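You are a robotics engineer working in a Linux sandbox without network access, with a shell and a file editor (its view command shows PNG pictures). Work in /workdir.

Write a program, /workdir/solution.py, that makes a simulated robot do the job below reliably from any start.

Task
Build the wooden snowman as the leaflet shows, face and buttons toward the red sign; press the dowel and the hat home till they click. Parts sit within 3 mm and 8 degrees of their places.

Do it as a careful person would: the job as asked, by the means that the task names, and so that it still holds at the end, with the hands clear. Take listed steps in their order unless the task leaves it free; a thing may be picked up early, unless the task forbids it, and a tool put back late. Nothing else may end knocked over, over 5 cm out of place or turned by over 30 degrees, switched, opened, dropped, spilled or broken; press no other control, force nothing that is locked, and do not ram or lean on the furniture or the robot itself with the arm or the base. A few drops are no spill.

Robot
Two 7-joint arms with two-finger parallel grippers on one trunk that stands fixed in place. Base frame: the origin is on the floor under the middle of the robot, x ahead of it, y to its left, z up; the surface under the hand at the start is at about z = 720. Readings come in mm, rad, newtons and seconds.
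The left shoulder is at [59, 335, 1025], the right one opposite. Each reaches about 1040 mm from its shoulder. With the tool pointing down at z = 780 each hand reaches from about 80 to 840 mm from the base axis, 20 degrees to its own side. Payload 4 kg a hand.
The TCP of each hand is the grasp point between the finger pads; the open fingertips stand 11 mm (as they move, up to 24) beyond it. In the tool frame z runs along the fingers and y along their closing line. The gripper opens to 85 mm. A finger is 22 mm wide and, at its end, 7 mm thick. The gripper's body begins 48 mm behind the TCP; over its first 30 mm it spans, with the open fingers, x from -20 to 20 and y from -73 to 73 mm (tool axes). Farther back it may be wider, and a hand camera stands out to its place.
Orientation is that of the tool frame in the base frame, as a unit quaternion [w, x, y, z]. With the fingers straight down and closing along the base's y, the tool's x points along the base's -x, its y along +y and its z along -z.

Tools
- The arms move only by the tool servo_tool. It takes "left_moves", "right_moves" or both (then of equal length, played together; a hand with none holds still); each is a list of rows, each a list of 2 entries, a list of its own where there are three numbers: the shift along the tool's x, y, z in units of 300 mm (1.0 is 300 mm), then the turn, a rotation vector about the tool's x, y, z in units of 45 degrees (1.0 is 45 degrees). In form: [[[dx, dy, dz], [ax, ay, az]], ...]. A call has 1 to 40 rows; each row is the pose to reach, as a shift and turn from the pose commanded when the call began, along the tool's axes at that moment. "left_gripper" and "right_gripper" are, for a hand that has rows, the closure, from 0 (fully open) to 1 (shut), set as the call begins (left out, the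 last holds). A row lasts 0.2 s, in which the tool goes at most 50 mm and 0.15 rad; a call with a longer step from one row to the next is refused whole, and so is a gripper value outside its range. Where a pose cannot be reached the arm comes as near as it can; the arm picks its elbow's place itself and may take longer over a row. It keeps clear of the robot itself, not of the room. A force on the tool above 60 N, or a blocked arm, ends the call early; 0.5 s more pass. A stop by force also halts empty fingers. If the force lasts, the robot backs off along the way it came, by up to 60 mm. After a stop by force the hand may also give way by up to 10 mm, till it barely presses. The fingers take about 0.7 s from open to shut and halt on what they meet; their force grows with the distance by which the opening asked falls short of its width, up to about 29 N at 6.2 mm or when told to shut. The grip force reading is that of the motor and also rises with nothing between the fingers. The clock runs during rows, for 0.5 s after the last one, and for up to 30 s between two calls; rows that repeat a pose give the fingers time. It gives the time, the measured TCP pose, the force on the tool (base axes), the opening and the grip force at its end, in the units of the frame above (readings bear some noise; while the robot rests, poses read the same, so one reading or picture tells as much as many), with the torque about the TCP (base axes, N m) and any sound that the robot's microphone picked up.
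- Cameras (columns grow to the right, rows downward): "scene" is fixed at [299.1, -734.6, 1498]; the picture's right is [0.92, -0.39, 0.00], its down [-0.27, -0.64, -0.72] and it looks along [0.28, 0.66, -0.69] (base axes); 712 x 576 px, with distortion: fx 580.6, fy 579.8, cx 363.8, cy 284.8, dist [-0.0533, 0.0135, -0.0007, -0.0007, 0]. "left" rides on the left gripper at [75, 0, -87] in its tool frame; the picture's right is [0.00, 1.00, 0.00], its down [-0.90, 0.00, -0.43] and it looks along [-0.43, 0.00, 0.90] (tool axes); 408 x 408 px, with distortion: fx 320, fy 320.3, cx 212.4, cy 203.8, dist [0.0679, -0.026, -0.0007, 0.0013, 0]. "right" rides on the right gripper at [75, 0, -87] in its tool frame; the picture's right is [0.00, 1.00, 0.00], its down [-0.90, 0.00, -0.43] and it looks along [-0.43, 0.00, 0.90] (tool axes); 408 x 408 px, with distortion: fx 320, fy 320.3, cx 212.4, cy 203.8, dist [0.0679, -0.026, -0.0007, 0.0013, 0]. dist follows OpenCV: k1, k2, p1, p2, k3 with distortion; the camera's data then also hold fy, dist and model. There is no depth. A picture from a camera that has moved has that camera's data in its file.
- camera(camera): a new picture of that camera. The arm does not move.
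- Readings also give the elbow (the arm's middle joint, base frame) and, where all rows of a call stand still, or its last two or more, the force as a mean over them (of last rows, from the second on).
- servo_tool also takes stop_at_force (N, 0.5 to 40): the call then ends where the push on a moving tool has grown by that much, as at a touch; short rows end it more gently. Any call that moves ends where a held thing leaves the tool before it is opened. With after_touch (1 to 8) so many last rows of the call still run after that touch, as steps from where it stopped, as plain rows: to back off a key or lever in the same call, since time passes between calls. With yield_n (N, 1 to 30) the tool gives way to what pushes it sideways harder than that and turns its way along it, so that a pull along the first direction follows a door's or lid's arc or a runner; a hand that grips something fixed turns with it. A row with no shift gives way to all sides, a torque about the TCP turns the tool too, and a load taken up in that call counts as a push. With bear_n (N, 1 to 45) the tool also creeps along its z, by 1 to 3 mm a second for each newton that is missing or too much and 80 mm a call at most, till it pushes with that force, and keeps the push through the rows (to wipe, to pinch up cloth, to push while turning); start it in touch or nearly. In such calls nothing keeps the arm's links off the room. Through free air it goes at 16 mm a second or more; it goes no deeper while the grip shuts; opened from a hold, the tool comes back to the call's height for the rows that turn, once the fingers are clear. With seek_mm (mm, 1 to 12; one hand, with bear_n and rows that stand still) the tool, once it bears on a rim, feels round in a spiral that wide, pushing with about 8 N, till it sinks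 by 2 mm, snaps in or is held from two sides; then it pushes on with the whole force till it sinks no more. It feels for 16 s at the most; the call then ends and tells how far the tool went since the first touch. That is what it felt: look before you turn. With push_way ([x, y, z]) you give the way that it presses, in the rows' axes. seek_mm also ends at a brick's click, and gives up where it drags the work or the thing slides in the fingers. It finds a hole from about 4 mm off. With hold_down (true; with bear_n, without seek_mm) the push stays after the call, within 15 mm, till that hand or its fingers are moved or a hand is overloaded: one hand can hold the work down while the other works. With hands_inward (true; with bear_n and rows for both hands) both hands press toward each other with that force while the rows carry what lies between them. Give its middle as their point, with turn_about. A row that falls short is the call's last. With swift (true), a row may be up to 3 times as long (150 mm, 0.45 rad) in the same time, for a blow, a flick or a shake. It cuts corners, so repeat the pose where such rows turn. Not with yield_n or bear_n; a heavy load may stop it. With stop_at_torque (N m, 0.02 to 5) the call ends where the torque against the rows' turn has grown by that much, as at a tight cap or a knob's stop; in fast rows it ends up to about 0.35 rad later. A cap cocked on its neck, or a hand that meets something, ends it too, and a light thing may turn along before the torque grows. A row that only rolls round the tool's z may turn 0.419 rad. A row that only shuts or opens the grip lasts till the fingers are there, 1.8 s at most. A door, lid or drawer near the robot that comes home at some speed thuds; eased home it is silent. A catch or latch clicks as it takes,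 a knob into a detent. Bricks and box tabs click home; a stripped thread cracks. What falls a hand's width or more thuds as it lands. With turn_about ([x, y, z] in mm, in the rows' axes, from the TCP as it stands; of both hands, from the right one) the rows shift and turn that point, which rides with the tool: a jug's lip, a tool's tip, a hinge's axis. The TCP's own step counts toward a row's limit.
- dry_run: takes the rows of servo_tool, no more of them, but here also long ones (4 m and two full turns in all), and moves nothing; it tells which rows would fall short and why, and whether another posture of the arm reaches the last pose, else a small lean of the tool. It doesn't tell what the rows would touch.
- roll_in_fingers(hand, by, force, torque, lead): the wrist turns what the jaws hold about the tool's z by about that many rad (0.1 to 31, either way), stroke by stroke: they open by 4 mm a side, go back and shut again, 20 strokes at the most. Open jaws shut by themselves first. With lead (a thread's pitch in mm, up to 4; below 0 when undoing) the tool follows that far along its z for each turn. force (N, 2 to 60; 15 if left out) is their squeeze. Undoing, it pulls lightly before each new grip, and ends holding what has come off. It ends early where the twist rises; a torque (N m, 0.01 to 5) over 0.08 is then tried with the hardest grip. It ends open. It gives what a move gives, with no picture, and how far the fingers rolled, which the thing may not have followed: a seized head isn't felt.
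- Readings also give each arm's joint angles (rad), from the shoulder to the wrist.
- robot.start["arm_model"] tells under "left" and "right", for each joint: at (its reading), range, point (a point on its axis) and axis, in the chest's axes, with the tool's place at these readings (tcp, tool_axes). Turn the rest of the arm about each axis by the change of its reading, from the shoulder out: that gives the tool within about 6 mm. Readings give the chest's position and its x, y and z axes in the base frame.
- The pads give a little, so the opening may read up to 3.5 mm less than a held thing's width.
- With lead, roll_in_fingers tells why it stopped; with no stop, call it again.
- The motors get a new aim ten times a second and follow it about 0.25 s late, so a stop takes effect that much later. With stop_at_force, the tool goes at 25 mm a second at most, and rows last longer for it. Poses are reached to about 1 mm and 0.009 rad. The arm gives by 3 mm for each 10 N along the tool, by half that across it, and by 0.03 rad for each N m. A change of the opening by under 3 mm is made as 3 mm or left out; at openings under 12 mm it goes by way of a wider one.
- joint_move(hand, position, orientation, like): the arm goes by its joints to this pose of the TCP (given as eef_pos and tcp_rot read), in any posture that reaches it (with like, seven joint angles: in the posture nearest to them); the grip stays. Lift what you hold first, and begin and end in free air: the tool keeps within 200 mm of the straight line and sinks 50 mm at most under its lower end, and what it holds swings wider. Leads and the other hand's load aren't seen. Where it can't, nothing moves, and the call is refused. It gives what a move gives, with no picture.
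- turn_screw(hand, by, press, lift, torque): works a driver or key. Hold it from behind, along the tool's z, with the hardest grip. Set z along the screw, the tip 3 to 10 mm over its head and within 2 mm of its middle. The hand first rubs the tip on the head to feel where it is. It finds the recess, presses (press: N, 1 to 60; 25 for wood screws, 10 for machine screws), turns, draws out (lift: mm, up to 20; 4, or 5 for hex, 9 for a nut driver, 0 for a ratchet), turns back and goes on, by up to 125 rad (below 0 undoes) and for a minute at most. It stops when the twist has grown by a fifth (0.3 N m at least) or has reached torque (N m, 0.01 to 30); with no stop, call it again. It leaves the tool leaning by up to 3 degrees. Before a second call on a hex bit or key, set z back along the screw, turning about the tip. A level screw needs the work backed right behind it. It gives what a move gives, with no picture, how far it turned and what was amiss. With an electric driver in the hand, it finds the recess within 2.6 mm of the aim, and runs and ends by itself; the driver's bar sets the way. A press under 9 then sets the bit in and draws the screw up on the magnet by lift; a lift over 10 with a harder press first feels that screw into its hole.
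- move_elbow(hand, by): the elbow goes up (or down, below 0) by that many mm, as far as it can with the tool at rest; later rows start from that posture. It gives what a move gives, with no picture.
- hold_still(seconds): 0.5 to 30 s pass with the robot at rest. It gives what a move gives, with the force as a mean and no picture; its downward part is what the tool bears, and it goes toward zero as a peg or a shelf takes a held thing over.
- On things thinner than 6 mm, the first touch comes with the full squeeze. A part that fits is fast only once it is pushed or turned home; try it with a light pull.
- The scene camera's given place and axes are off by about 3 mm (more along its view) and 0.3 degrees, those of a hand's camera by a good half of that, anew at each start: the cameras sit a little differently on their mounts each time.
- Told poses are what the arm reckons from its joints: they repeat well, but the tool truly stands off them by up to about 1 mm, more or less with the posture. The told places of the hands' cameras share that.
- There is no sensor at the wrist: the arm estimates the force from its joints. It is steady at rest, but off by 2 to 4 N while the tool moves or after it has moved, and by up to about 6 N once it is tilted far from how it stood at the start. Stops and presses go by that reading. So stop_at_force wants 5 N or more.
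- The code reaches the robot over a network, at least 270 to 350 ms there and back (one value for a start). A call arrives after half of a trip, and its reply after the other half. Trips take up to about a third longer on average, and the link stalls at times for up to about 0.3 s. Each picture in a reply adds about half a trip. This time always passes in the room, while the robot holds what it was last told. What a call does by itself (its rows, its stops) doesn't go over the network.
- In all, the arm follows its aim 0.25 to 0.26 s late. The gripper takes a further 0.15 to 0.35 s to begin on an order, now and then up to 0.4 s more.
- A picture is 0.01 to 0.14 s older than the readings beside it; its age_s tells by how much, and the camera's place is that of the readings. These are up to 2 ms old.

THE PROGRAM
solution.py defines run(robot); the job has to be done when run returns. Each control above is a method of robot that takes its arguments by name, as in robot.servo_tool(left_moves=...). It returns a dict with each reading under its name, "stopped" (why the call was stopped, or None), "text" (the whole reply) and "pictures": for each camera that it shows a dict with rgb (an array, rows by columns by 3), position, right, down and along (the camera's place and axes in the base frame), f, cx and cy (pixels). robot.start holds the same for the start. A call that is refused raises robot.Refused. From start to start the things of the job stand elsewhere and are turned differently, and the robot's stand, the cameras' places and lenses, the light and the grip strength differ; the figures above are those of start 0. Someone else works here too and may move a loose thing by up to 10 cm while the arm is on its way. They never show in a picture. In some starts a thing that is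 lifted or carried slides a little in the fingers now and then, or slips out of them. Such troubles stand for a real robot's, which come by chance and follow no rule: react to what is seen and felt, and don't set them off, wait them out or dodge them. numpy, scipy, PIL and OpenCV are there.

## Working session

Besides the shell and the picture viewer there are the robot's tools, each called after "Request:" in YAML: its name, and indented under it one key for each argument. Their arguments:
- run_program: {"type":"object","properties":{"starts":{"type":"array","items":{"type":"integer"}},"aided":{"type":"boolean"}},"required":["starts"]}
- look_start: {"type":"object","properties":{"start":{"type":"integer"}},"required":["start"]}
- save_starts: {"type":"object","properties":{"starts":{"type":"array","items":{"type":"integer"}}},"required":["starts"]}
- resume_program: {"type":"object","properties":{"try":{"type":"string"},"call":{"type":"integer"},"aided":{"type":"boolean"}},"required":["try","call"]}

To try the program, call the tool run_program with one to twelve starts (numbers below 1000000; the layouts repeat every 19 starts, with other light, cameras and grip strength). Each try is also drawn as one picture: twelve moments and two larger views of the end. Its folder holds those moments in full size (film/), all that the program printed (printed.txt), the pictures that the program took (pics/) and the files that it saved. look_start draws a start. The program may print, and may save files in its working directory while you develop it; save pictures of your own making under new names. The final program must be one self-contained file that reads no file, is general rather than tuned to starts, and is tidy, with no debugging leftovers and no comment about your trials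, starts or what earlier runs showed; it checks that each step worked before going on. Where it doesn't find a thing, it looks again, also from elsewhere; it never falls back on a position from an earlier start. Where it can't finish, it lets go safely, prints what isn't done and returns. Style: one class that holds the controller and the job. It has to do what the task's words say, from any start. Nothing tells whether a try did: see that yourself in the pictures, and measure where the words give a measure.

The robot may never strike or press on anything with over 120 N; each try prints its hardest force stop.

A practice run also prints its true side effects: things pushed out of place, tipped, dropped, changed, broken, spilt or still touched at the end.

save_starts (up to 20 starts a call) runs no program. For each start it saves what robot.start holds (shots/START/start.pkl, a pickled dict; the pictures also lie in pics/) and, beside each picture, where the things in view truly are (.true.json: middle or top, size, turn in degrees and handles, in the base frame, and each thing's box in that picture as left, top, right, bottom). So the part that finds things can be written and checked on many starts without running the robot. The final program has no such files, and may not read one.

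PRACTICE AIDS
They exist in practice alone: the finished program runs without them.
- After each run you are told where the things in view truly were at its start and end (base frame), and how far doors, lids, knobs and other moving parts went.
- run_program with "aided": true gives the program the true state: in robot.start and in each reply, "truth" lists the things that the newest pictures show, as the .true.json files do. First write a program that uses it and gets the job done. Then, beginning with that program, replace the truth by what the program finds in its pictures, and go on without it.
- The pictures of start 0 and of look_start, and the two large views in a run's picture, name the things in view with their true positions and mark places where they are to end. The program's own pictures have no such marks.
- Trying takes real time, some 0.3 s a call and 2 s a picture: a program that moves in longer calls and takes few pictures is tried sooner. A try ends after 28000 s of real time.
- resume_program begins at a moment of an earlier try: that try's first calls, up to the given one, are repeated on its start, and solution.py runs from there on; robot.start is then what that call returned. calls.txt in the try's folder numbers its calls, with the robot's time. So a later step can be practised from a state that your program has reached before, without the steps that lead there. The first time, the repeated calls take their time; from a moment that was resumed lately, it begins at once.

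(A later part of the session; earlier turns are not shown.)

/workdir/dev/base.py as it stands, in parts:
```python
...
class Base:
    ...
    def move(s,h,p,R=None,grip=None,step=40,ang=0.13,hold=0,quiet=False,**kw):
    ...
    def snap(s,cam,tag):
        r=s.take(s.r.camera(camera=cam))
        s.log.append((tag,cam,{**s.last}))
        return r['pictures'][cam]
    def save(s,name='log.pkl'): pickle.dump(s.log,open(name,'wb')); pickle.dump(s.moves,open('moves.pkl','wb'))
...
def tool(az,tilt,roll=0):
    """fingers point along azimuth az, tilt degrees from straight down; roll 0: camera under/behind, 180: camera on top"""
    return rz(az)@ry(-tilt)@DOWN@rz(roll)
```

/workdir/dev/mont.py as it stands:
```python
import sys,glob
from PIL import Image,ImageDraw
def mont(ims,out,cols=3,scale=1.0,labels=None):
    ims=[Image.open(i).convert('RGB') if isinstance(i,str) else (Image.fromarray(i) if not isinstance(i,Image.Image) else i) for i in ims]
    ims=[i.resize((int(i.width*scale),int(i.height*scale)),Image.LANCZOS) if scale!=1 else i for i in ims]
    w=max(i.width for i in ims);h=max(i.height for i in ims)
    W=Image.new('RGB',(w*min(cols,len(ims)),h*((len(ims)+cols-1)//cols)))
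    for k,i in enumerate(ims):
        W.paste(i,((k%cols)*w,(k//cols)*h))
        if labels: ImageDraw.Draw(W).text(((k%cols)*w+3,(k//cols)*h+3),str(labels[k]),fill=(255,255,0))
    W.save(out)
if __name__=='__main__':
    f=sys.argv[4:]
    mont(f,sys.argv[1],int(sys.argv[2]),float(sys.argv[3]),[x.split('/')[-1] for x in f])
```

Request:
run_program:
  starts: [0]

```text
start 0: the program ran to its end; ended at 68 s after 53 calls; force stops 0; side effects: none; picture: runs/004_start0/film.png
truly, at the start (base frame, mm): large ball middle [694.0, 38.0, 749.0], turned -54.0 degrees; buttoned ball middle [582.0, -268.0, 745.0], turned 175.0 degrees; felt scarf middle [468.0, 360.0, 730.0], turned 104.0 degrees; snowman head middle [505.0, 144.0, 742.0], turned -152.0 degrees; hat brim middle [655.0, -285.0, 737.0], turned -90.0 degrees; carrot nose middle [535.0, 205.0, 742.0], turned 180.0 degrees; twig arm middle [515.0, 297.0, 742.0], turned 90.0 degrees; twig arm middle [525.0, -397.0, 742.0], turned -90.0 degrees; long dowel middle [665.0, -185.0, 804.0], turned 180.0 degrees; hat crown middle [599.0, -403.0, 739.0], turned -66.0 degrees; log stand middle [595.0, -65.0, 743.0], turned -90.0 degrees; snowman project board middle [575.0, -65.0, 738.0], turned -90.0 degrees; snowman leaflet middle [869.0, -136.0, 853.0], turned -95.0 degrees
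truly, at the end (base frame, mm): large ball middle [694.0, 38.0, 749.0], turned -54.0 degrees; buttoned ball middle [582.0, -268.0, 745.0], turned 175.0 degrees; hat brim middle [655.0, -285.0, 737.0], turned -90.0 degrees; twig arm middle [525.0, -397.0, 742.0], turned -90.0 degrees; long dowel middle [665.0, -185.0, 804.0], turned 180.0 degrees; hat crown middle [599.0, -403.0, 739.0], turned -66.0 degrees; log stand middle [595.0, -65.0, 743.0], turned -90.0 degrees; snowman project board middle [575.0, -65.0, 738.0], turned -90.0 degrees; snowman leaflet middle [869.0, -136.0, 853.0], turned -95.0 degrees
[1.2, 0.1, 0.8] w 85.1 0.0 q [-0.583, 0.496, -0.89, 1.557, 0.393, 1.279, 2.784] stop None
left t 33.5 to [ 500.   189.3 1060.5] err [-1.8 22.8 -9.6] [ 8.46  8.98 13.77] F [0.6, -0.1, 0.9] w 85.1 0.2 q [-0.367, 1.838, -3.004, 1.792, 1.436, 2.049, 3.056] stop None
right t 35.5 to [ 520. -120.  950.] err [-0.2  0.5 -0.3] [-0.11  0.11 -0.11] F [-0.7, 0.5, -1.2] w 85.1 0.1 q [0.066, 0.628, -0.623, 1.419, 0.375, 1.215, 2.41] stop None
right t 38.8 to [ 520. -120.  950.] err [-0.2  0.5 -0.3] [-0.11  0.11 -0.11] F [-0.8, 0.5, -1.1] w 42.8 0.0 q [0.066, 0.628, -0.623, 1.419, 0.375, 1.215, 2.41] stop None
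right t 41.9 to [ 520. -120.  950.] err [-0.2  0.5 -0.3] [-0.11  0.11 -0.11] F [-0.8, 0.4, -1.1] w 0.0 23.5 q [0.066, 0.628, -0.623, 1.419, 0.375, 1.215, 2.41] stop None
right t 46.0 to [ 520. -120.  950.] err [0.2 0.  0.4] [-0.16 -0.   -0.16] F [0.9, 1.9, -0.1] w 0.0 23.7 q [0.278, 0.56, -0.244, 1.429, 0.141, 1.169, 1.028] stop None
right t 48.1 to [ 520. -120.  950.] err [ 0.2 -0.2  0.3] [-0.16 -0.   -0.  ] F [0.9, 2.0, 0.0] w 0.0 22.9 q [0.278, 0.56, -0.244, 1.429, 0.141, 1.169, 1.03] stop None
right t 51.5 to [ 520. -120.  950.] err [ 0.2 -0.1  0.3] [-0.16 -0.   -0.  ] F [0.8, 1.8, 0.0] w 20.7 0.0 q [0.278, 0.56, -0.244, 1.429, 0.141, 1.169, 1.03] stop None
right t 55.0 to [ 520. -120.  950.] err [ 0.2 -0.1  0.3] [-0.16 -0.   -0.  ] F [0.8, 1.9, 0.0] w 42.8 0.1 q [0.278, 0.56, -0.244, 1.429, 0.141, 1.169, 1.03] stop None
right t 58.5 to [ 520. -120.  950.] err [ 0.2 -0.1  0.3] [-0.16 -0.   -0.  ] F [1.0, 2.1, 0.1] w 63.9 0.0 q [0.278, 0.56, -0.244, 1.429, 0.141, 1.169, 1.03] stop None
right t 62.2 to [ 520. -120.  950.] err [ 0.2 -0.1  0.3] [-0.16 -0.   -0.  ] F [1.0, 1.9, 0.0] w 84.9 0.0 q [0.278, 0.56, -0.244, 1.429, 0.141, 1.169, 1.03] stop None
clock: 67.1
left_eef_pos: [498.1, 211.9, 1051.3]
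left_tcp_rot: [0.329, 0.518, 0.718, -0.328]
left_ft_force: [1.3, -0.8, 0.5]
left_ft_torque: [-0.01, 0.19, -0.39]
left_gripper_width: 85.1
left_finger_force: 0.0
left_joint angles: [-0.368, 1.838, -3.0, 1.794, 1.436, 2.046, 3.06]
left_elbow: [431.9, 493.0, 915.1]
right_eef_pos: [520.3, -250.8, 1000.2]
right_tcp_rot: [-0.06, 0.926, 0.163, 0.336]
right_ft_force: [-0.3, 2.4, 0.1]
right_ft_torque: [-0.17, -0.14, -0.24]
right_gripper_width: 84.9
right_finger_force: 0.1
right_joint angles: [-0.572, 0.133, -0.667, 2.183, -0.515, 0.209, 0.756]
right_elbow: [100.0, -363.9, 1442.0]
chest position: [0.1, 0.1, 1024.7]
chest axes: [[1.0, 0.0, 0.0], [0.0, 1.0, 0.0], [0.0, 0.0, 1.0]]
```

```bash
cd /workdir; cut -c1-400 runs/004_start0/printed.txt | head -36; python3 - <<'EOF'
import pickle,sys
sys.path.insert(0,'dev')
from mont import mont
L=pickle.load(open('runs/004_start0/log.pkl','rb'))
L=[l for l in L if l[0] in('side0','side1','front0','front0.5','front1','own1','own0.5','own0.75')]
mont([r['pictures'][c]['rgb'] for t,c,r in L],'v/a.png',4,1.2,[t for t,c,r in L])
EOF
```

```text
{'stopped': None, 'text': 'every row is in reach', 'every row is in reach': '', 'pictures': {}}
{'stopped': None, 'text': 'every row is in reach', 'every row is in reach': '', 'pictures': {}}
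right t 2.0 to [ 560. -100.  900.] err [ 0.9  0.7 -0.1] [-0.23  0.23 -0.11] F [-1.0, -0.8, 0.4] w 85.1 0.0 q [0.131, 0.775, -0.574, 1.312, 0.424, 1.182, 2.403] stop None
right t 3.4 to [ 560. -100.  900.] err [0.5 0.5 0.5] [-0.11  0.11 -0.11] F [-1.0, 0.2, -0.5] w 85.1 0.1 q [0.129, 0.771, -0.574, 1.316, 0.424, 1.176, 2.403] stop None
right t 4.4 to [ 560.3 -100.   900. ] err [0.1 0.5 0.4] [-0.11  0.11 -0.11] F [-0.9, 0.1, -0.3] w 85.1 0.1 q [0.129, 0.771, -0.574, 1.316, 0.424, 1.176, 2.403] stop None
right t 5.5 to [ 560.6 -100.   900. ] err [-0.2  0.5  0.4] [-0.11  0.11 -0.11] F [-0.9, 0.1, -0.4] w 85.1 0.1 q [0.129, 0.771, -0.574, 1.316, 0.424, 1.176, 2.403] stop None
right t 6.5 to [ 560.9 -100.   900. ] err [0.4 0.2 0.5] [-0.11  0.11 -0.11] F [-1.2, 0.9, -0.7] w 85.1 0.1 q [0.129, 0.773, -0.574, 1.312, 0.424, 1.178, 2.405] stop None
right t 7.7 to [ 561.2 -100.   900. ] err [0.  0.3 0.5] [-0.11  0.11 -0.11] F [-1.2, 0.8, -0.7] w 85.1 0.0 q [0.129, 0.773, -0.574, 1.312, 0.424, 1.178, 2.405] stop None
right t 8.7 to [ 560.9 -100.   900. ] err [0.3 0.3 0.5] [-0.11  0.11 -0.11] F [-1.0, 0.9, -0.7] w 85.1 0.1 q [0.129, 0.773, -0.574, 1.312, 0.424, 1.178, 2.405] stop None
right t 9.8 to [ 560.6 -100.   900. ] err [0.6 0.3 0.5] [-0.11  0.11 -0.11] F [-1.1, 1.0, -0.7] w 85.1 0.1 q [0.129, 0.773, -0.574, 1.312, 0.424, 1.178, 2.405] stop None
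right t 10.9 to [ 560.3 -100.   900. ] err [0.  0.9 0.7] [-0.11  0.11 -0.11] F [-1.4, 0.8, -0.7] w 85.1 0.0 q [0.129, 0.771, -0.574, 1.316, 0.424, 1.176, 2.403] stop None
right t 11.9 to [ 560. -100.  900.] err [0.3 0.8 0.6] [-0.11  0.11 -0.11] F [-1.5, 0.7, -0.9] w 85.1 0.1 q [0.129, 0.771, -0.574, 1.316, 0.424, 1.176, 2.403] stop None
right t 12.9 to [560.  -99.7 900. ] err [0.3 0.5 0.6] [-0.11  0.11 -0.11] F [-1.5, 0.6, -0.9] w 85.1 0.0 q [0.129, 0.771, -0.574, 1.316, 0.424, 1.176, 2.403] stop None
right t 14.0 to [560.  -99.4 900. ] err [0.3 0.2 0.6] [-0.11  0.11 -0.11] F [-1.3, 0.6, -0.8] w 85.1 0.0 q [0.129, 0.771, -0.574, 1.316, 0.424, 1.176, 2.403] stop None
right t 15.0 to [560.  -99.1 900. ] err [ 0.3 -0.1  0.6] [-0.11  0.11 -0.11] F [-1.4, 0.7, -0.9] w 85.1 0.1 q [0.129, 0.771, -0.574, 1.316, 0.424, 1.176, 2.403] stop None
right t 16.1 to [560.  -98.8 900. ] err [-0.1  0.7  0.4] [-0.11  0.11 -0.11] F [-1.3, 0.8, -0.2] w 85.1 0.0 q [0.133, 0.771, -0.574, 1.316, 0.424, 1.178, 2.402] stop None
right t 17.2 to [560.  -99.1 900. ] err [-0.1  0.9  0.4] [-0.11  0.11 -0.11] F [-1.4, 0.6, -0.2] w 85.1 0.1 q [0.133, 0.771, -0.574, 1.316, 0.424, 1.178, 2.402] stop None
right t 18.2 to [560.  -99.4 900. ] err [ 0.5 -0.2  0.5] [-0.11  0.11 -0.11] F [-1.5, 1.4, -0.3] w 85.1 0.0 q [0.129, 0.771, -0.576, 1.316, 0.424, 1.176, 2.403] stop None
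right t 19.2 to [560.  -99.7 900. ] err [0.4 0.2 0.5] [-0.11  0.11 -0.11] F [-1.5, 1.5, -0.1] w 85.1 0.1 q [0.129, 0.771, -0.574, 1.316, 0.424, 1.176, 2.403] stop None
right t 20.3 to [ 560. -100.  900.] err [0.4 0.5 0.5] [-0.11  0.11 -0.11] F [-1.4, 1.4, -0.3] w 85.1 0.1 q [0.129, 0.771, -0.574, 1.316, 0.424, 1.176, 2.403] stop None
right t 21.4 to [ 560.  -100.   899.7] err [0.4 0.5 0.8] [-0.11  0.11 -0.11] F [-1.6, 1.6, -0.3] w 85.1 0.0 q [0.129, 0.771, -0.574, 1.316, 0.424, 1.176, 2.403] stop None
right t 22.4 to [ 560.  -100.   899.4] err [0.3 0.7 0.2] [-0.11  0.11 -0.11] F [-1.7, 1.6, 0.1] w 85.1 0.0 q [0.129, 0.773, -0.574, 1.318, 0.424, 1.175, 2.403] stop None
right t 23.4 to [ 560.  -100.   899.1] err [0.3 0.7 0.6] [-0.11  0.11 -0.11] F [-1.8, 1.7, 0.3] w 85.1 0.0 q [0.129, 0.773, -0.574, 1.318, 0.424, 1.175, 2.403] stop None
right t 24.5 to [ 560.  -100.   904.1] err [0.2 0.5 0.2] [-0.11  0.11 -0.11] F [-0.9, 0.5, -1.1] w 85.1 0.1 q [0.127, 0.766, -0.578, 1.312, 0.421, 1.185, 2.405] stop None
right t 25.5 to [ 560.  -100.   899.1] err [0.1 0.3 0.3] [-0.11  0.11 -0.11] F [-1.2, 1.1, 0.2] w 85.1 0.1 q [0.129, 0.773, -0.574, 1.318, 0.424, 1.175, 2.403] stop None
right t 26.6 to [ 560.  -100.   879.1] err [-0.2  0.4  0.5] [-0.11  0.11 -0.11] F [-0.8, 0.6, -2.2] w 85.1 0.0 q [0.131, 0.794, -0.565, 1.347, 0.438, 1.127, 2.391] stop None
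right t 28.0 to [ 520. -120.  950.] err [-0.8  0.3  0.2] [ 0.    0.   -0.11] F [-1.0, 0.8, -0.9] w 85.1 0.1 q [0.065, 0.627, -0.625, 1.424, 0.375, 1.211, 2.409] stop None
left t 29.7 to [ 500.  330. 1000.] err [-1.   0.6 -0.2] [-0.23  0.   -0.23] F [1.2, 0.1, 0.8] w 85.1 0.0 q [-0.583, 0.496, -0.89, 1.557, 0.393, 1.279, 2.784] stop None
left t 33.5 to [ 500.   189.3 1060.5] err [-1.8 22.8 -9.6] [ 8.46  8.98 13.77] F [0.6, -0.1, 0.9] w 85.1 0.2 q [-0.367, 1.838, -3.004, 1.792, 1.436, 2.049, 3.056] stop None
right t 35.5 to [ 520. -120.  950.] err [-0.2  0.5 -0.3] [-0.11  0.11 -0.11] F [-0.7, 0.5, -1.2] w 85.1 0.1 q [0.066, 0.628, -0.623, 1.419, 0.375, 1.215, 2.41] stop None
right t 38.8 to [ 520. -120.  950.] err [-0.2  0.5 -0.3] [-0.11  0.11 -0.11] F [-0.8, 0.5, -1.1] w 42.8 0.0 q [0.066, 0.628, -0.623, 1.419, 0.375, 1.215, 2.41] stop None
right t 41.9 to [ 520. -120.  950.] err [-0.2  0.5 -0.3] [-0.11  0.11 -0.11] F [-0.8, 0.4, -1.1] w 0.0 23.5 q [0.066, 0.628, -0.623, 1.419, 0.375, 1.215, 2.41] stop None
right t 46.0 to [ 520. -120.  950.] err [0.2 0.  0.4] [-0.16 -0.   -0.16] F [0.9, 1.9, -0.1] w 0.0 23.7 q [0.278, 0.56, -0.244, 1.429, 0.141, 1.169, 1.028] stop None
right t 48.1 to [ 520. -120.  950.] err [ 0.2 -0.2  0.3] [-0.16 -0.   -0.  ] F [0.9, 2.0, 0.0] w 0.0 22.9 q [0.278, 0.56, -0.244, 1.429, 0.141, 1.169, 1.03] stop None
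right t 51.5 to [ 520. -120.  950.] err [ 0.2 -0.1  0.3] [-0.16 -0.   -0.  ] F [0.8, 1.8, 0.0] w 20.7 0.0 q [0.278, 0.56, -0.244, 1.429, 0.141, 1.169, 1.03] stop None
right t 55.0 to [ 520. -120.  950.] err [ 0.2 -0.1  0.3] [-0.16 -0.   -0.  ] F [0.8, 1.9, 0.0] w 42.8 0.1 q [0.278, 0.56, -0.244, 1.429, 0.141, 1.169, 1.03] stop None
```

View /workdir/v/a.png

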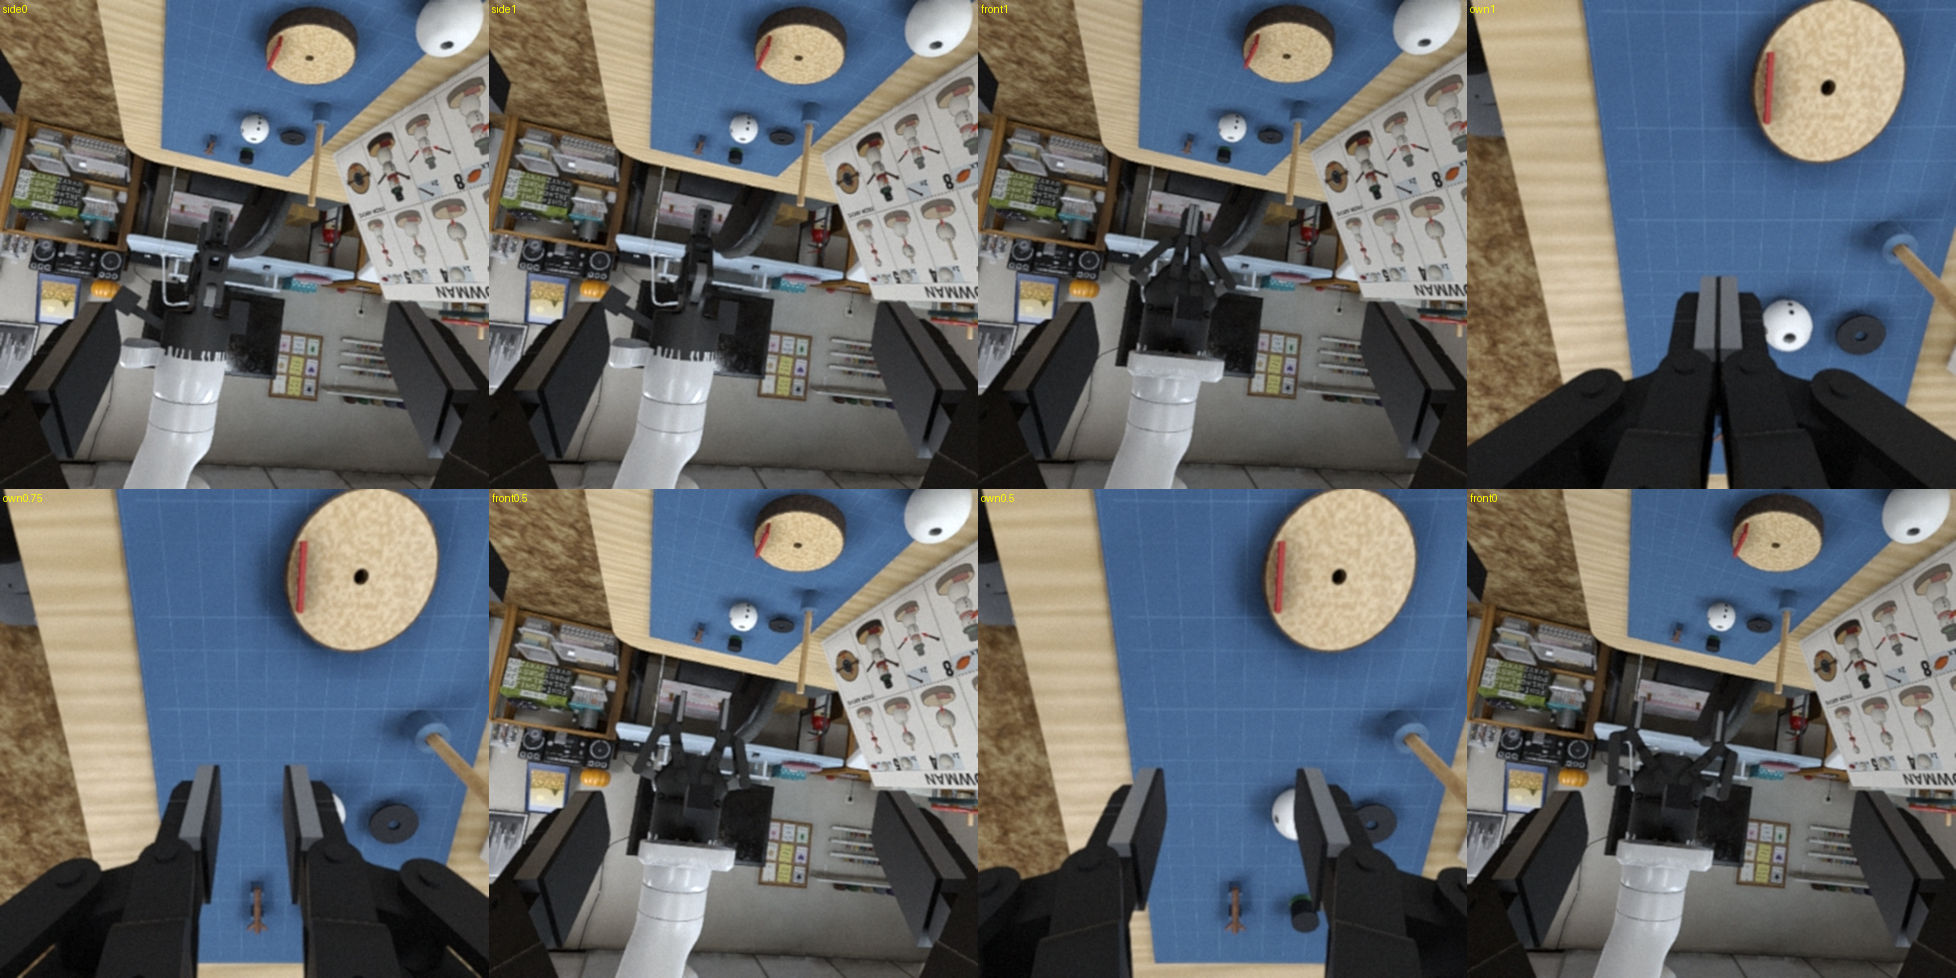

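```bash
cd /workdir; cat > dev/camlib.py <<'EOF'
import numpy as np, cv2
class Cam:
    def __init__(s,p):
        s.rgb=p['rgb']; s.o=np.array(p['position'],float)
        M=np.array([p['right'],p['down'],p['along']],float); u,_,v=np.linalg.svd(M); s.M=u@v
        s.K=np.array([[p['f'],0,p['cx']],[0,p['fy'],p['cy']],[0,0,1.]]); s.d=np.array(p['dist'],float)
    def proj(s,P):
        P=np.asarray(P,float); X=(P-s.o)@s.M.T; x=X[...,0]/X[...,2]; y=X[...,1]/X[...,2]; r=x*x+y*y; k1,k2,p1,p2,k3=s.d
        g=1+r*(k1+r*(k2+r*k3))
        return np.stack([s.K[0,0]*(x*g+2*p1*x*y+p2*(r+2*x*x))+s.K[0,2],s.K[1,1]*(y*g+p1*(r+2*y*y)+2*p2*x*y)+s.K[1,2]],-1)
    def ray(s,uv):
        uv=np.asarray(uv,float); x=cv2.undistortPoints(uv.reshape(-1,1,2),s.K,s.d).reshape(-1,2)
        d=np.c_[x,np.ones(len(x))]@s.M; d/=np.linalg.norm(d,axis=1)[:,None]; return d.reshape(uv.shape[:-1]+(3,))
    def plane(s,c,u,v,w,h,res=0.1,grid=5):
        c,u,v=[np.array(a,float) for a in(c,u,v)]
        a=np.arange(-w/2,w/2,res); b=np.arange(-h/2,h/2,res)
        P=c+a[None,:,None]*u+b[:,None,None]*v; uv=s.proj(P).astype(np.float32)
        im=cv2.remap(s.rgb,uv[...,0],uv[...,1],cv2.INTER_CUBIC)
        if grid:
            im=im.copy()
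            for x in np.arange(-(w/2//grid)*grid,w/2,grid):
                for y in np.arange(-(h/2//grid)*grid,h/2,grid):
                    i,j=int(round((y+h/2)/res)),int(round((x+w/2)/res)); im[max(0,i-1):i+1,max(0,j-1):j+1]=(0,255,0) if x or y else (255,0,255)
        return im
EOF
python3 - <<'EOF'
import pickle,sys,numpy as np
sys.path.insert(0,'dev')
from mont import mont
from camlib import Cam
L={t:Cam(r['pictures'][c]) for t,c,r in pickle.load(open('runs/003_start0/log.pkl','rb'))}
X,Y,Z=np.eye(3)
ims=[L['nose2'].plane([535,205,742],X,-Y,70,50),L['nose'].plane([535,205,742],X,-Z,70,50),L['ltwig'].plane([515,297,742],Y,X,70,50),
L['scarf2'].plane([515,297,742],Y,-Z,70,50),L['scarf'].plane([468,360,730],Y,X,70,50),L['bb'].plane([582,-268,764],Y,X,70,50),L['head'].plane([505,144,758],Y,X,70,50),L['stand'].plane([595,-65,746],Y,X,70,50),L['bb'].plane([655,-285,740],Y,X,70,50)]
mont(ims,'v/a.png',3,1)
EOF
```

```text
(no output)
```

View /workdir/v/a.png

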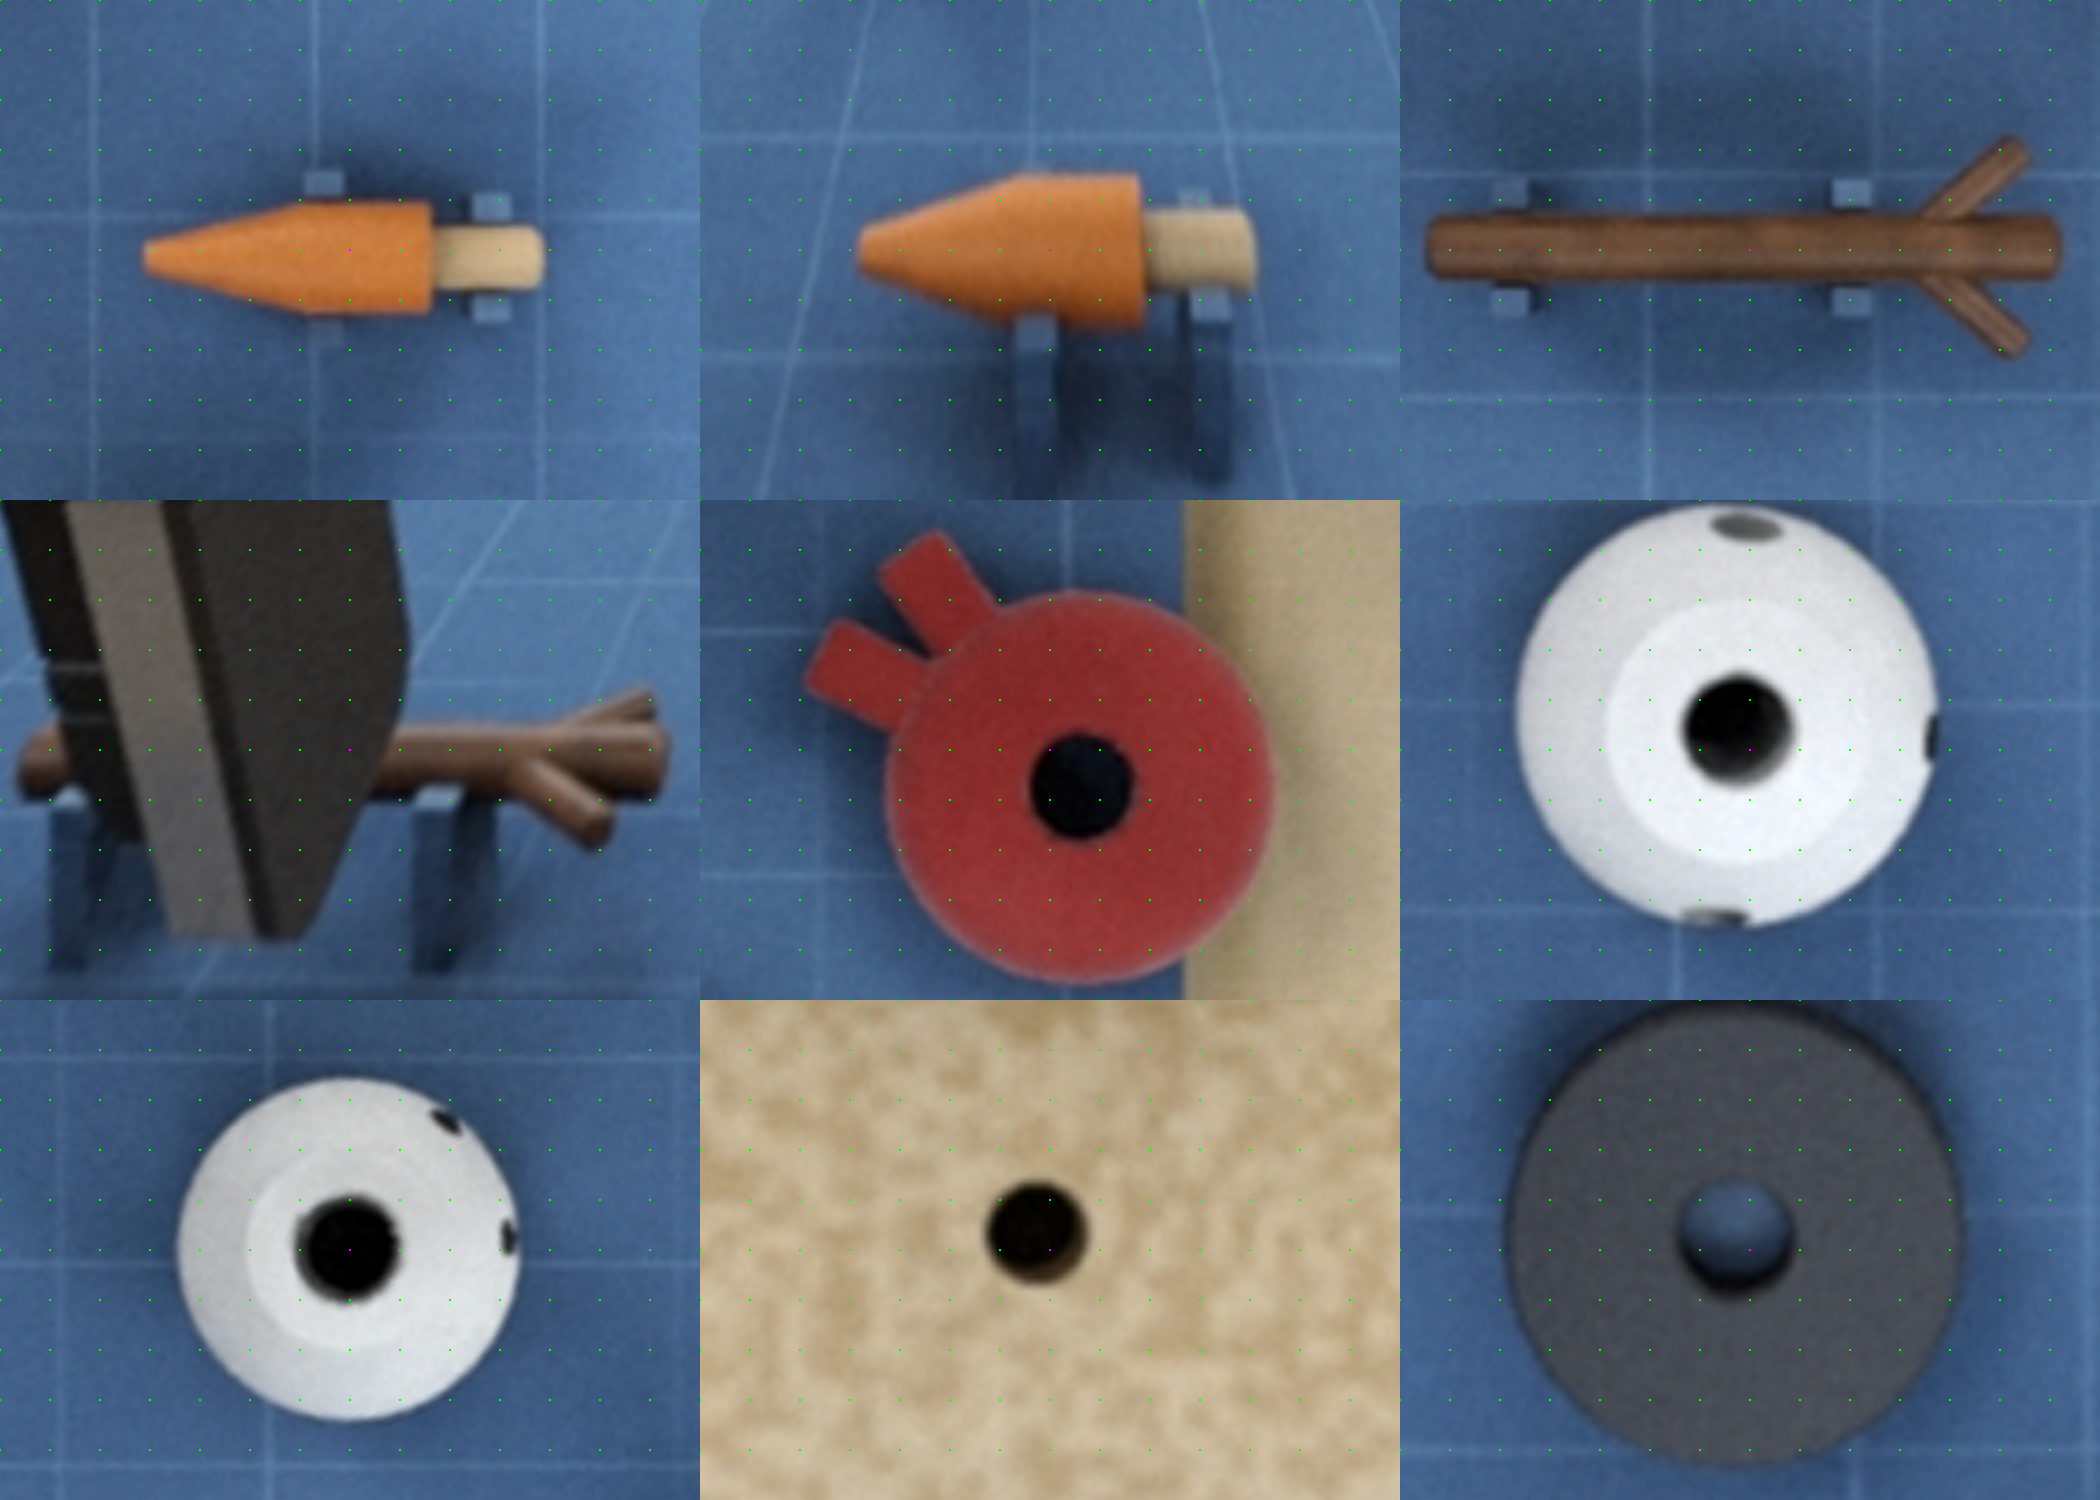

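```bash
cd /workdir; cat > dev/e4.py <<'EOF'
def run(robot):
    b=Base(robot); h='right'
    b.move('left',[450,300,1000])
    b.move(h,[665,-185,950],tool(0,0),grip=0.6)
    b.snap(h,'above')
    b.move(h,[665,-185,862],step=20,hold=1)
    b.snap(h,'around')
    b.move(h,[665,-185,862],grip=1,hold=3)
    b.move(h,[665,-185,905],step=10)
    b.snap(h,'held')
    b.move(h,[595,-65,905],step=20)
    z0=862+20
    b.move(h,[595,-65,z0+4],step=10,hold=1)
    b.snap(h,'hover')
    for d in [(3,0),(2,0),(1,0),(0,3),(0,2),(0,1),(-1,0),(-2,0),(0,-1),(0,-2),(0,0)]:
        p=np.array([595+d[0],-65+d[1],z0+3.])
        b.move(h,p,tool(0,0),quiet=True)
        print('offset',d)
        b.move(h,p-[0,0,10],step=1,stop_at_force=6)
        b.move(h,p,tool(0,0),step=5)
    b.move(h,[595,-65,z0-12],step=1,stop_at_force=10)
    b.snap(h,'in')
    r=b.move(h,b.cmd[h][0],hold=15,bear_n=10)
    r=b.move(h,b.cmd[h][0],hold=10,bear_n=20)
    r=b.move(h,b.cmd[h][0],hold=10,bear_n=30)
    r=b.move(h,b.cmd[h][0],hold=10,bear_n=40)
    print(r['text'])
    b.snap(h,'pressed')
    b.move(h,b.cmd[h][0],grip=0.6,hold=3)
    b.move(h,[595,-65,960])
    b.snap(h,'after')
    print(b.last['truth'])
    b.save()
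EOF
cat dev/base.py dev/e4.py > solution.py
```

```text
(no output)
```

Request:
run_program:
  starts: [0]
  aided: true

```text
start 0: the program ran to its end; ended at 95 s after 54 calls; force stops 0; side effects: none; picture: runs/005_start0/film.png
truly, at the start (base frame, mm): large ball middle [694.0, 38.0, 749.0], turned -54.0 degrees; buttoned ball middle [582.0, -268.0, 745.0], turned 175.0 degrees; felt scarf middle [468.0, 360.0, 730.0], turned 104.0 degrees; snowman head middle [505.0, 144.0, 742.0], turned -152.0 degrees; hat brim middle [655.0, -285.0, 737.0], turned -90.0 degrees; carrot nose middle [535.0, 205.0, 742.0], turned 180.0 degrees; twig arm middle [515.0, 297.0, 742.0], turned 90.0 degrees; twig arm middle [525.0, -397.0, 742.0], turned -90.0 degrees; long dowel middle [665.0, -185.0, 804.0], turned 180.0 degrees; hat crown middle [599.0, -403.0, 739.0], turned -66.0 degrees; log stand middle [595.0, -65.0, 743.0], turned -90.0 degrees; snowman project board middle [575.0, -65.0, 738.0], turned -90.0 degrees; snowman leaflet middle [869.0, -136.0, 853.0], turned -95.0 degrees
truly, at the end (base frame, mm): large ball middle [694.0, 38.0, 749.0], turned -54.0 degrees; buttoned ball middle [582.0, -268.0, 745.0], turned 175.0 degrees; felt scarf middle [468.0, 360.0, 730.0], turned 104.0 degrees; snowman head middle [505.0, 144.0, 742.0], turned -152.0 degrees; hat brim middle [655.0, -285.0, 737.0], turned -90.0 degrees; carrot nose middle [535.0, 205.0, 742.0], turned 180.0 degrees; twig arm middle [515.0, 297.0, 742.0], turned 90.0 degrees; twig arm middle [525.0, -397.0, 742.0], turned -90.0 degrees; long dowel middle [597.0, -64.0, 810.0], turned 180.0 degrees; hat crown middle [599.0, -403.0, 739.0], turned -66.0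 degrees; log stand middle [594.0, -64.0, 743.0], turned -90.0 degrees; snowman project board middle [575.0, -65.0, 738.0], turned -90.0 degrees; snowman leaflet middle [869.0, -136.0, 853.0], turned -95.0 degrees
width: 9.7
right_finger_force: 28.8
right_joint angles: [0.211, 0.941, -0.538, 1.176, 0.478, 1.138, 2.381]
right_elbow: [392.1, -265.0, 1275.1]
right joints allow a turn about the tool's z of: [6.283, -0.873]
chest position: [-1.0, -0.0, 1024.8]
chest axes: [[1.0, 0.0, 0.0009], [0.0, 1.0, 0.0], [-0.0009, 0.0, 1.0]]
right t 92.9 to [597.9 -63.4 838.4] err [ 0.2 -1.   0.7] [-0.11  0.11 -0.  ] F [-0.9, 2.1, 1.3] w 34.5 0.1 q [0.209, 0.939, -0.539, 1.176, 0.478, 1.141, 2.381] stop None
right t 94.6 to [595. -65. 960.] err [ -2.   -1.6 -26.3] [ 0.    0.11 -0.  ] F [-1.7, 1.2, 0.2] w 34.5 0.1 q [0.204, 0.833, -0.578, 1.072, 0.431, 1.342, 2.421] stop None
[{'name': 'large ball', 'centre': [694.0, 38.0, 749.0], 'size': [56.0, 56.0, 46.0], 'yaw': -54.0, 'tilt': 0, 'foot_top_z': [726.0, 772.0]}, {'name': 'buttoned ball', 'centre': [582.0, -268.0, 745.0], 'size': [46.0, 46.0, 38.0], 'yaw': 175.0, 'tilt': 0, 'foot_top_z': [726.0, 764.0]}, {'name': 'felt scarf', 'centre': [468.0, 360.0, 730.0], 'size': [45.0, 49.0, 8.0], 'yaw': 104.0, 'tilt': 0, 'foot_top_z': [726.0, 734.0]}, {'name': 'snowman head', 'centre': [505.0, 144.0, 742.0], 'size': [38.0, 38.0, 32.0], 'yaw': -152.0, 'tilt': 0, 'foot_top_z': [726.0, 758.0]}, {'name': 'hat brim', 'centre': [655.0, -285.0, 737.0], 'size': [46.0, 46.0, 5.0], 'yaw': -90.0, 'tilt': 0, 'foot_top_z': [735.0, 740.0]}, {'name': 'carrot nose', 'centre': [535.0, 205.0, 742.0], 'size': [40.0, 11.0, 11.0], 'yaw': 180.0, 'tilt': 0, 'foot_top_z': [737.0, 747.0]}, {'name': 'twig arm', 'centre': [515.0, 297.0, 742.0], 'size': [64.0, 23.0, 7.0], 'yaw':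 90.0, 'tilt': 0, 'foot_top_z': [739.0, 745.0]}, {'name': 'twig arm', 'centre': [525.0, -397.0, 742.0], 'size': [64.0, 23.0, 7.0], 'yaw': -90.0, 'tilt': 0, 'foot_top_z': [739.0, 745.0]}, {'name': 'long dowel', 'centre': [597.0, -64.0, 810.0], 'size': [10.0, 10.0, 156.0], 'yaw': 180.0, 'tilt': 2, 'foot_top_z': [732.0, 888.0]}, {'name': 'hat crown', 'centre': [599.0, -403.0, 739.0], 'size': [30.0, 30.0, 26.0], 'yaw': -66.0, 'tilt': 0, 'foot_top_z': [726.0, 752.0]}, {'name': 'log stand', 'centre': [594.0, -64.0, 743.0], 'size': [104.0, 104.0, 34.0], 'yaw': -90.0, 'tilt': 0, 'foot_top_z': [726.0, 760.0]}, {'name': 'snowman project board', 'centre': [575.0, -65.0, 738.0], 'size': [880.0, 295.0, 36.0], 'yaw': -90.0, 'tilt': 0, 'foot_top_z': [720.0, 756.0]}, {'name': 'snowman leaflet', 'centre': [869.0, -136.0, 853.0], 'size': [420.0, 193.0, 265.0], 'yaw': -95.0, 'tilt': 0, 'foot_top_z': [720.0, 985.0]}]
```

```bash
cd /workdir; cat > dev/show.py <<'EOF'
import pickle,sys,glob,re
sys.path.insert(0,'/workdir/dev')
from mont import mont
run=sorted(glob.glob('/workdir/runs/*'))[-1] if sys.argv[1]=='-' else glob.glob(f'/workdir/runs/{sys.argv[1]}*')[0]
L=pickle.load(open(run+'/log.pkl','rb'))
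cols=int(sys.argv[2]); sc=float(sys.argv[3])
if len(sys.argv)>4: L=[l for l in L if re.search(sys.argv[4],l[0])]
mont([r['pictures'][c]['rgb'] for t,c,r in L],'/workdir/v/a.png',cols,sc,[t for t,c,r in L])
EOF
sed -e 's/ q \[[^]]*\]//' runs/005_start0/printed.txt | cut -c1-330 | grep -v '^left_\|^right_\|^chest'; python3 dev/show.py - 4 1
```

```text
left t 1.3 to [ 450.  300. 1000.] err [-0.5  0.2  0.8] [-0.11 -0.11  0.  ] F [1.0, 0.1, 2.0] w 85.1 0.1 stop None
right t 3.5 to [ 665. -185.  950.] err [ 0.5  0.  -0.6] [-0.23 -0.23  0.  ] F [-1.3, 1.3, -0.6] w 34.0 0.0 stop None
right t 6.1 to [ 665. -185.  862.] err [-0.1  0.7  0.6] [-0.23 -0.23  0.  ] F [-0.1, 1.9, -1.1] w 34.0 0.1 stop None
right t 8.8 to [ 665. -185.  862.] err [-0.2  0.7  0.6] [-0.34 -0.23  0.  ] F [-0.1, 1.5, -0.8] w 9.7 28.8 stop None
right t 10.7 to [ 665. -185.  905.] err [-0.1  0.6  0.6] [0.   0.23 0.11] F [-1.5, 1.1, -0.6] w 9.7 28.7 stop None
right t 13.5 to [595. -65. 905.] err [0.1 0.5 0.4] [-0.11  0.11  0.  ] F [-1.3, 0.0, 0.4] w 9.7 28.7 stop None
right t 14.9 to [595. -65. 886.] err [0.4 0.3 0.1] [0.   0.23 0.  ] F [-0.2, 0.1, -0.8] w 9.7 28.8 stop None
offset (3, 0)
   TEXT ["stopped in row 8 (right hand): the force on the tool changed by as much as was asked; the commanded pose now lies on the row's line, as far along as the tool got"]
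right t 18.9 to [598. -65. 875.] err [0.2 0.7 8. ] [0.   0.23 0.  ] F [-1.7, 2.1, -0.3] w 9.7 29.2 stop stopped in row 8 (right hand): the force on the tool changed by as much as was asked; the commanded pose now lies on the row's line, as far along as the tool got
right t 20.1 to [598. -65. 885.] err [ 0.2 -1.1  0.5] [ 0.11 -0.23  0.  ] F [-0.8, 2.0, 0.4] w 9.7 28.7 stop None
offset (2, 0)
   TEXT ["stopped in row 8 (right hand): the force on the tool changed by as much as was asked; the commanded pose now lies on the row's line, as far along as the tool got"]
right t 23.5 to [597. -65. 875.] err [ 0.6 -0.1  8.1] [ 0.11 -0.23  0.  ] F [-0.8, 2.7, 1.8] w 9.7 29.0 stop stopped in row 8 (right hand): the force on the tool changed by as much as was asked; the commanded pose now lies on the row's line, as far along as the tool got
right t 24.5 to [597. -65. 885.] err [-1.1 -0.2 -0.1] [ 0.11 -0.23  0.  ] F [0.0, 1.9, -1.0] w 9.7 28.9 stop None
offset (1, 0)
right t 28.4 to [596. -65. 875.] err [-0.6 -0.1  2.8] [ 0.   -0.23  0.  ] F [-0.8, -0.3, 5.2] w 9.7 28.9 stop None
right t 29.7 to [596. -65. 885.] err [-0.9 -0.4 -0.8] [ 0.11 -0.11  0.  ] F [-1.9, 1.8, -3.3] w 9.7 28.9 stop None
offset (0, 3)
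right t 33.6 to [595. -62. 875.] err [-0.3  0.1  2.6] [ 0.11 -0.23  0.  ] F [-0.9, 0.8, 4.3] w 9.7 28.5 stop None
right t 34.8 to [595. -62. 885.] err [-1.1 -0.3 -0.7] [0.11 0.   0.  ] F [-0.3, 2.0, -3.1] w 9.7 28.8 stop None
offset (0, 2)
right t 38.7 to [595. -63. 875.] err [0.  0.2 2.6] [0. 0. 0.] F [-0.4, 0.1, 2.0] w 9.7 29.0 stop None
right t 40.0 to [595. -63. 885.] err [-0.6 -0.1 -0.6] [0. 0. 0.] F [0.6, -0.3, -2.2] w 9.7 29.0 stop None
offset (0, 1)
right t 43.9 to [595. -64. 875.] err [-0.3  0.1  2.6] [0.11 0.   0.  ] F [-0.9, -0.8, 3.1] w 9.7 28.5 stop None
right t 45.2 to [595. -64. 885.] err [-0.7 -0.2  0.1] [0. 0. 0.] F [-0.6, 0.7, -2.5] w 9.7 28.5 stop None
offset (-1, 0)
right t 49.1 to [594. -65. 875.] err [-0.4  0.2  2.7] [0. 0. 0.] F [-1.4, 0.8, 3.0] w 9.7 28.0 stop None
right t 50.3 to [594. -65. 885.] err [-0.9 -0.1  0. ] [0. 0. 0.] F [0.7, 0.9, -1.9] w 9.7 28.1 stop None
offset (-2, 0)
   TEXT ["stopped in row 10 (right hand): the force on the tool changed by as much as was asked; the commanded pose now lies on the row's line, as far along as the tool got"]
right t 54.5 to [593. -65. 875.] err [-0.6 -0.1  2.7] [0. 0. 0.] F [-1.5, 1.1, 2.5] w 9.7 28.8 stop stopped in row 10 (right hand): the force on the tool changed by as much as was asked; the commanded pose now lies on the row's line, as far along as the tool got
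right t 55.7 to [593. -65. 885.] err [-0.3 -0.5  0.2] [0.11 0.   0.  ] F [-0.7, 2.0, -1.4] w 9.7 28.7 stop None
offset (0, -1)
right t 59.5 to [595. -66. 875.] err [0.2 0.3 2.7] [0. 0. 0.] F [-2.0, 1.4, 4.6] w 9.7 28.7 stop None
right t 60.8 to [595. -66. 885.] err [-0.1 -0.1 -0.2] [0. 0. 0.] F [-1.0, 1.2, -1.7] w 9.7 28.9 stop None
offset (0, -2)
   TEXT ["stopped in row 10 (right hand): the force on the tool changed by as much as was asked; the commanded pose now lies on the row's line, as far along as the tool got"]
right t 65.0 to [595. -67. 875.] err [0.2 0.4 2.7] [0. 0. 0.] F [-0.2, 0.8, 0.9] w 9.7 28.7 stop stopped in row 10 (right hand): the force on the tool changed by as much as was asked; the commanded pose now lies on the row's line, as far along as the tool got
right t 66.2 to [595. -67. 885.] err [-0.4 -0.4  0.4] [0.11 0.   0.  ] F [-0.8, 0.9, -3.8] w 9.7 28.6 stop None
offset (0, 0)
   TEXT ["stopped in row 10 (right hand): the force on the tool changed by as much as was asked; the commanded pose now lies on the row's line, as far along as the tool got"]
right t 70.5 to [595. -65. 875.] err [ 0.2 -0.3  2.8] [0. 0. 0.] F [-0.4, 0.3, 2.1] w 9.7 28.7 stop stopped in row 10 (right hand): the force on the tool changed by as much as was asked; the commanded pose now lies on the row's line, as far along as the tool got
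right t 71.7 to [595. -65. 885.] err [-0.1 -0.9  0. ] [0.11 0.   0.  ] F [-1.0, 2.7, -2.2] w 9.7 28.4 stop None
right t 75.5 to [595. -65. 870.] err [-0.2  0.1  5.3] [ 0.11 -0.46  0.  ] F [-0.2, 2.1, 6.7] w 9.7 29.5 stop None
right t 80.1 to [595. -65. 870.] err [0.3 0.1 4.8] [ 0.11 -0.46  0.  ] F [-0.2, 2.6, 9.4] w 9.7 29.1 stop None
right t 83.2 to [595.3 -64.9 874.8] err [ 2.5  0.3 -7.4] [ 0.   -0.34 -0.  ] F [-1.2, -0.9, 17.2] w 9.7 28.4 stop None
   TEXT ['heard: snap']
right t 86.2 to [597.8 -64.6 867.4] err [ -0.9   0.9 -28.8] [ 0.    0.34 -0.11] F [-4.5, -0.8, 26.5] w 9.7 28.8 stop None
right t 89.3 to [596.9 -63.7 838.6] err [ 1.   0.3 -0.2] [-0.11  0.   -0.  ] F [-6.9, -1.8, 39.6] w 9.7 28.8 stop None
clock: 89.3
right joints allow a turn about the tool's z of: [6.283, -0.873]
right t 92.9 to [597.9 -63.4 838.4] err [ 0.2 -1.   0.7] [-0.11  0.11 -0.  ] F [-0.9, 2.1, 1.3] w 34.5 0.1 stop None
right t 94.6 to [595. -65. 960.] err [ -2.   -1.6 -26.3] [ 0.    0.11 -0.  ] F [-1.7, 1.2, 0.2] w 34.5 0.1 stop None
[{'name': 'large ball', 'centre': [694.0, 38.0, 749.0], 'size': [56.0, 56.0, 46.0], 'yaw': -54.0, 'tilt': 0, 'foot_top_z': [726.0, 772.0]}, {'name': 'buttoned ball', 'centre': [582.0, -268.0, 745.0], 'size': [46.0, 46.0, 38.0], 'yaw': 175.0, 'tilt': 0, 'foot_top_z': [726.0, 764.0]}, {'name': 'felt scarf', 'centre': [468.0, 360.0
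```

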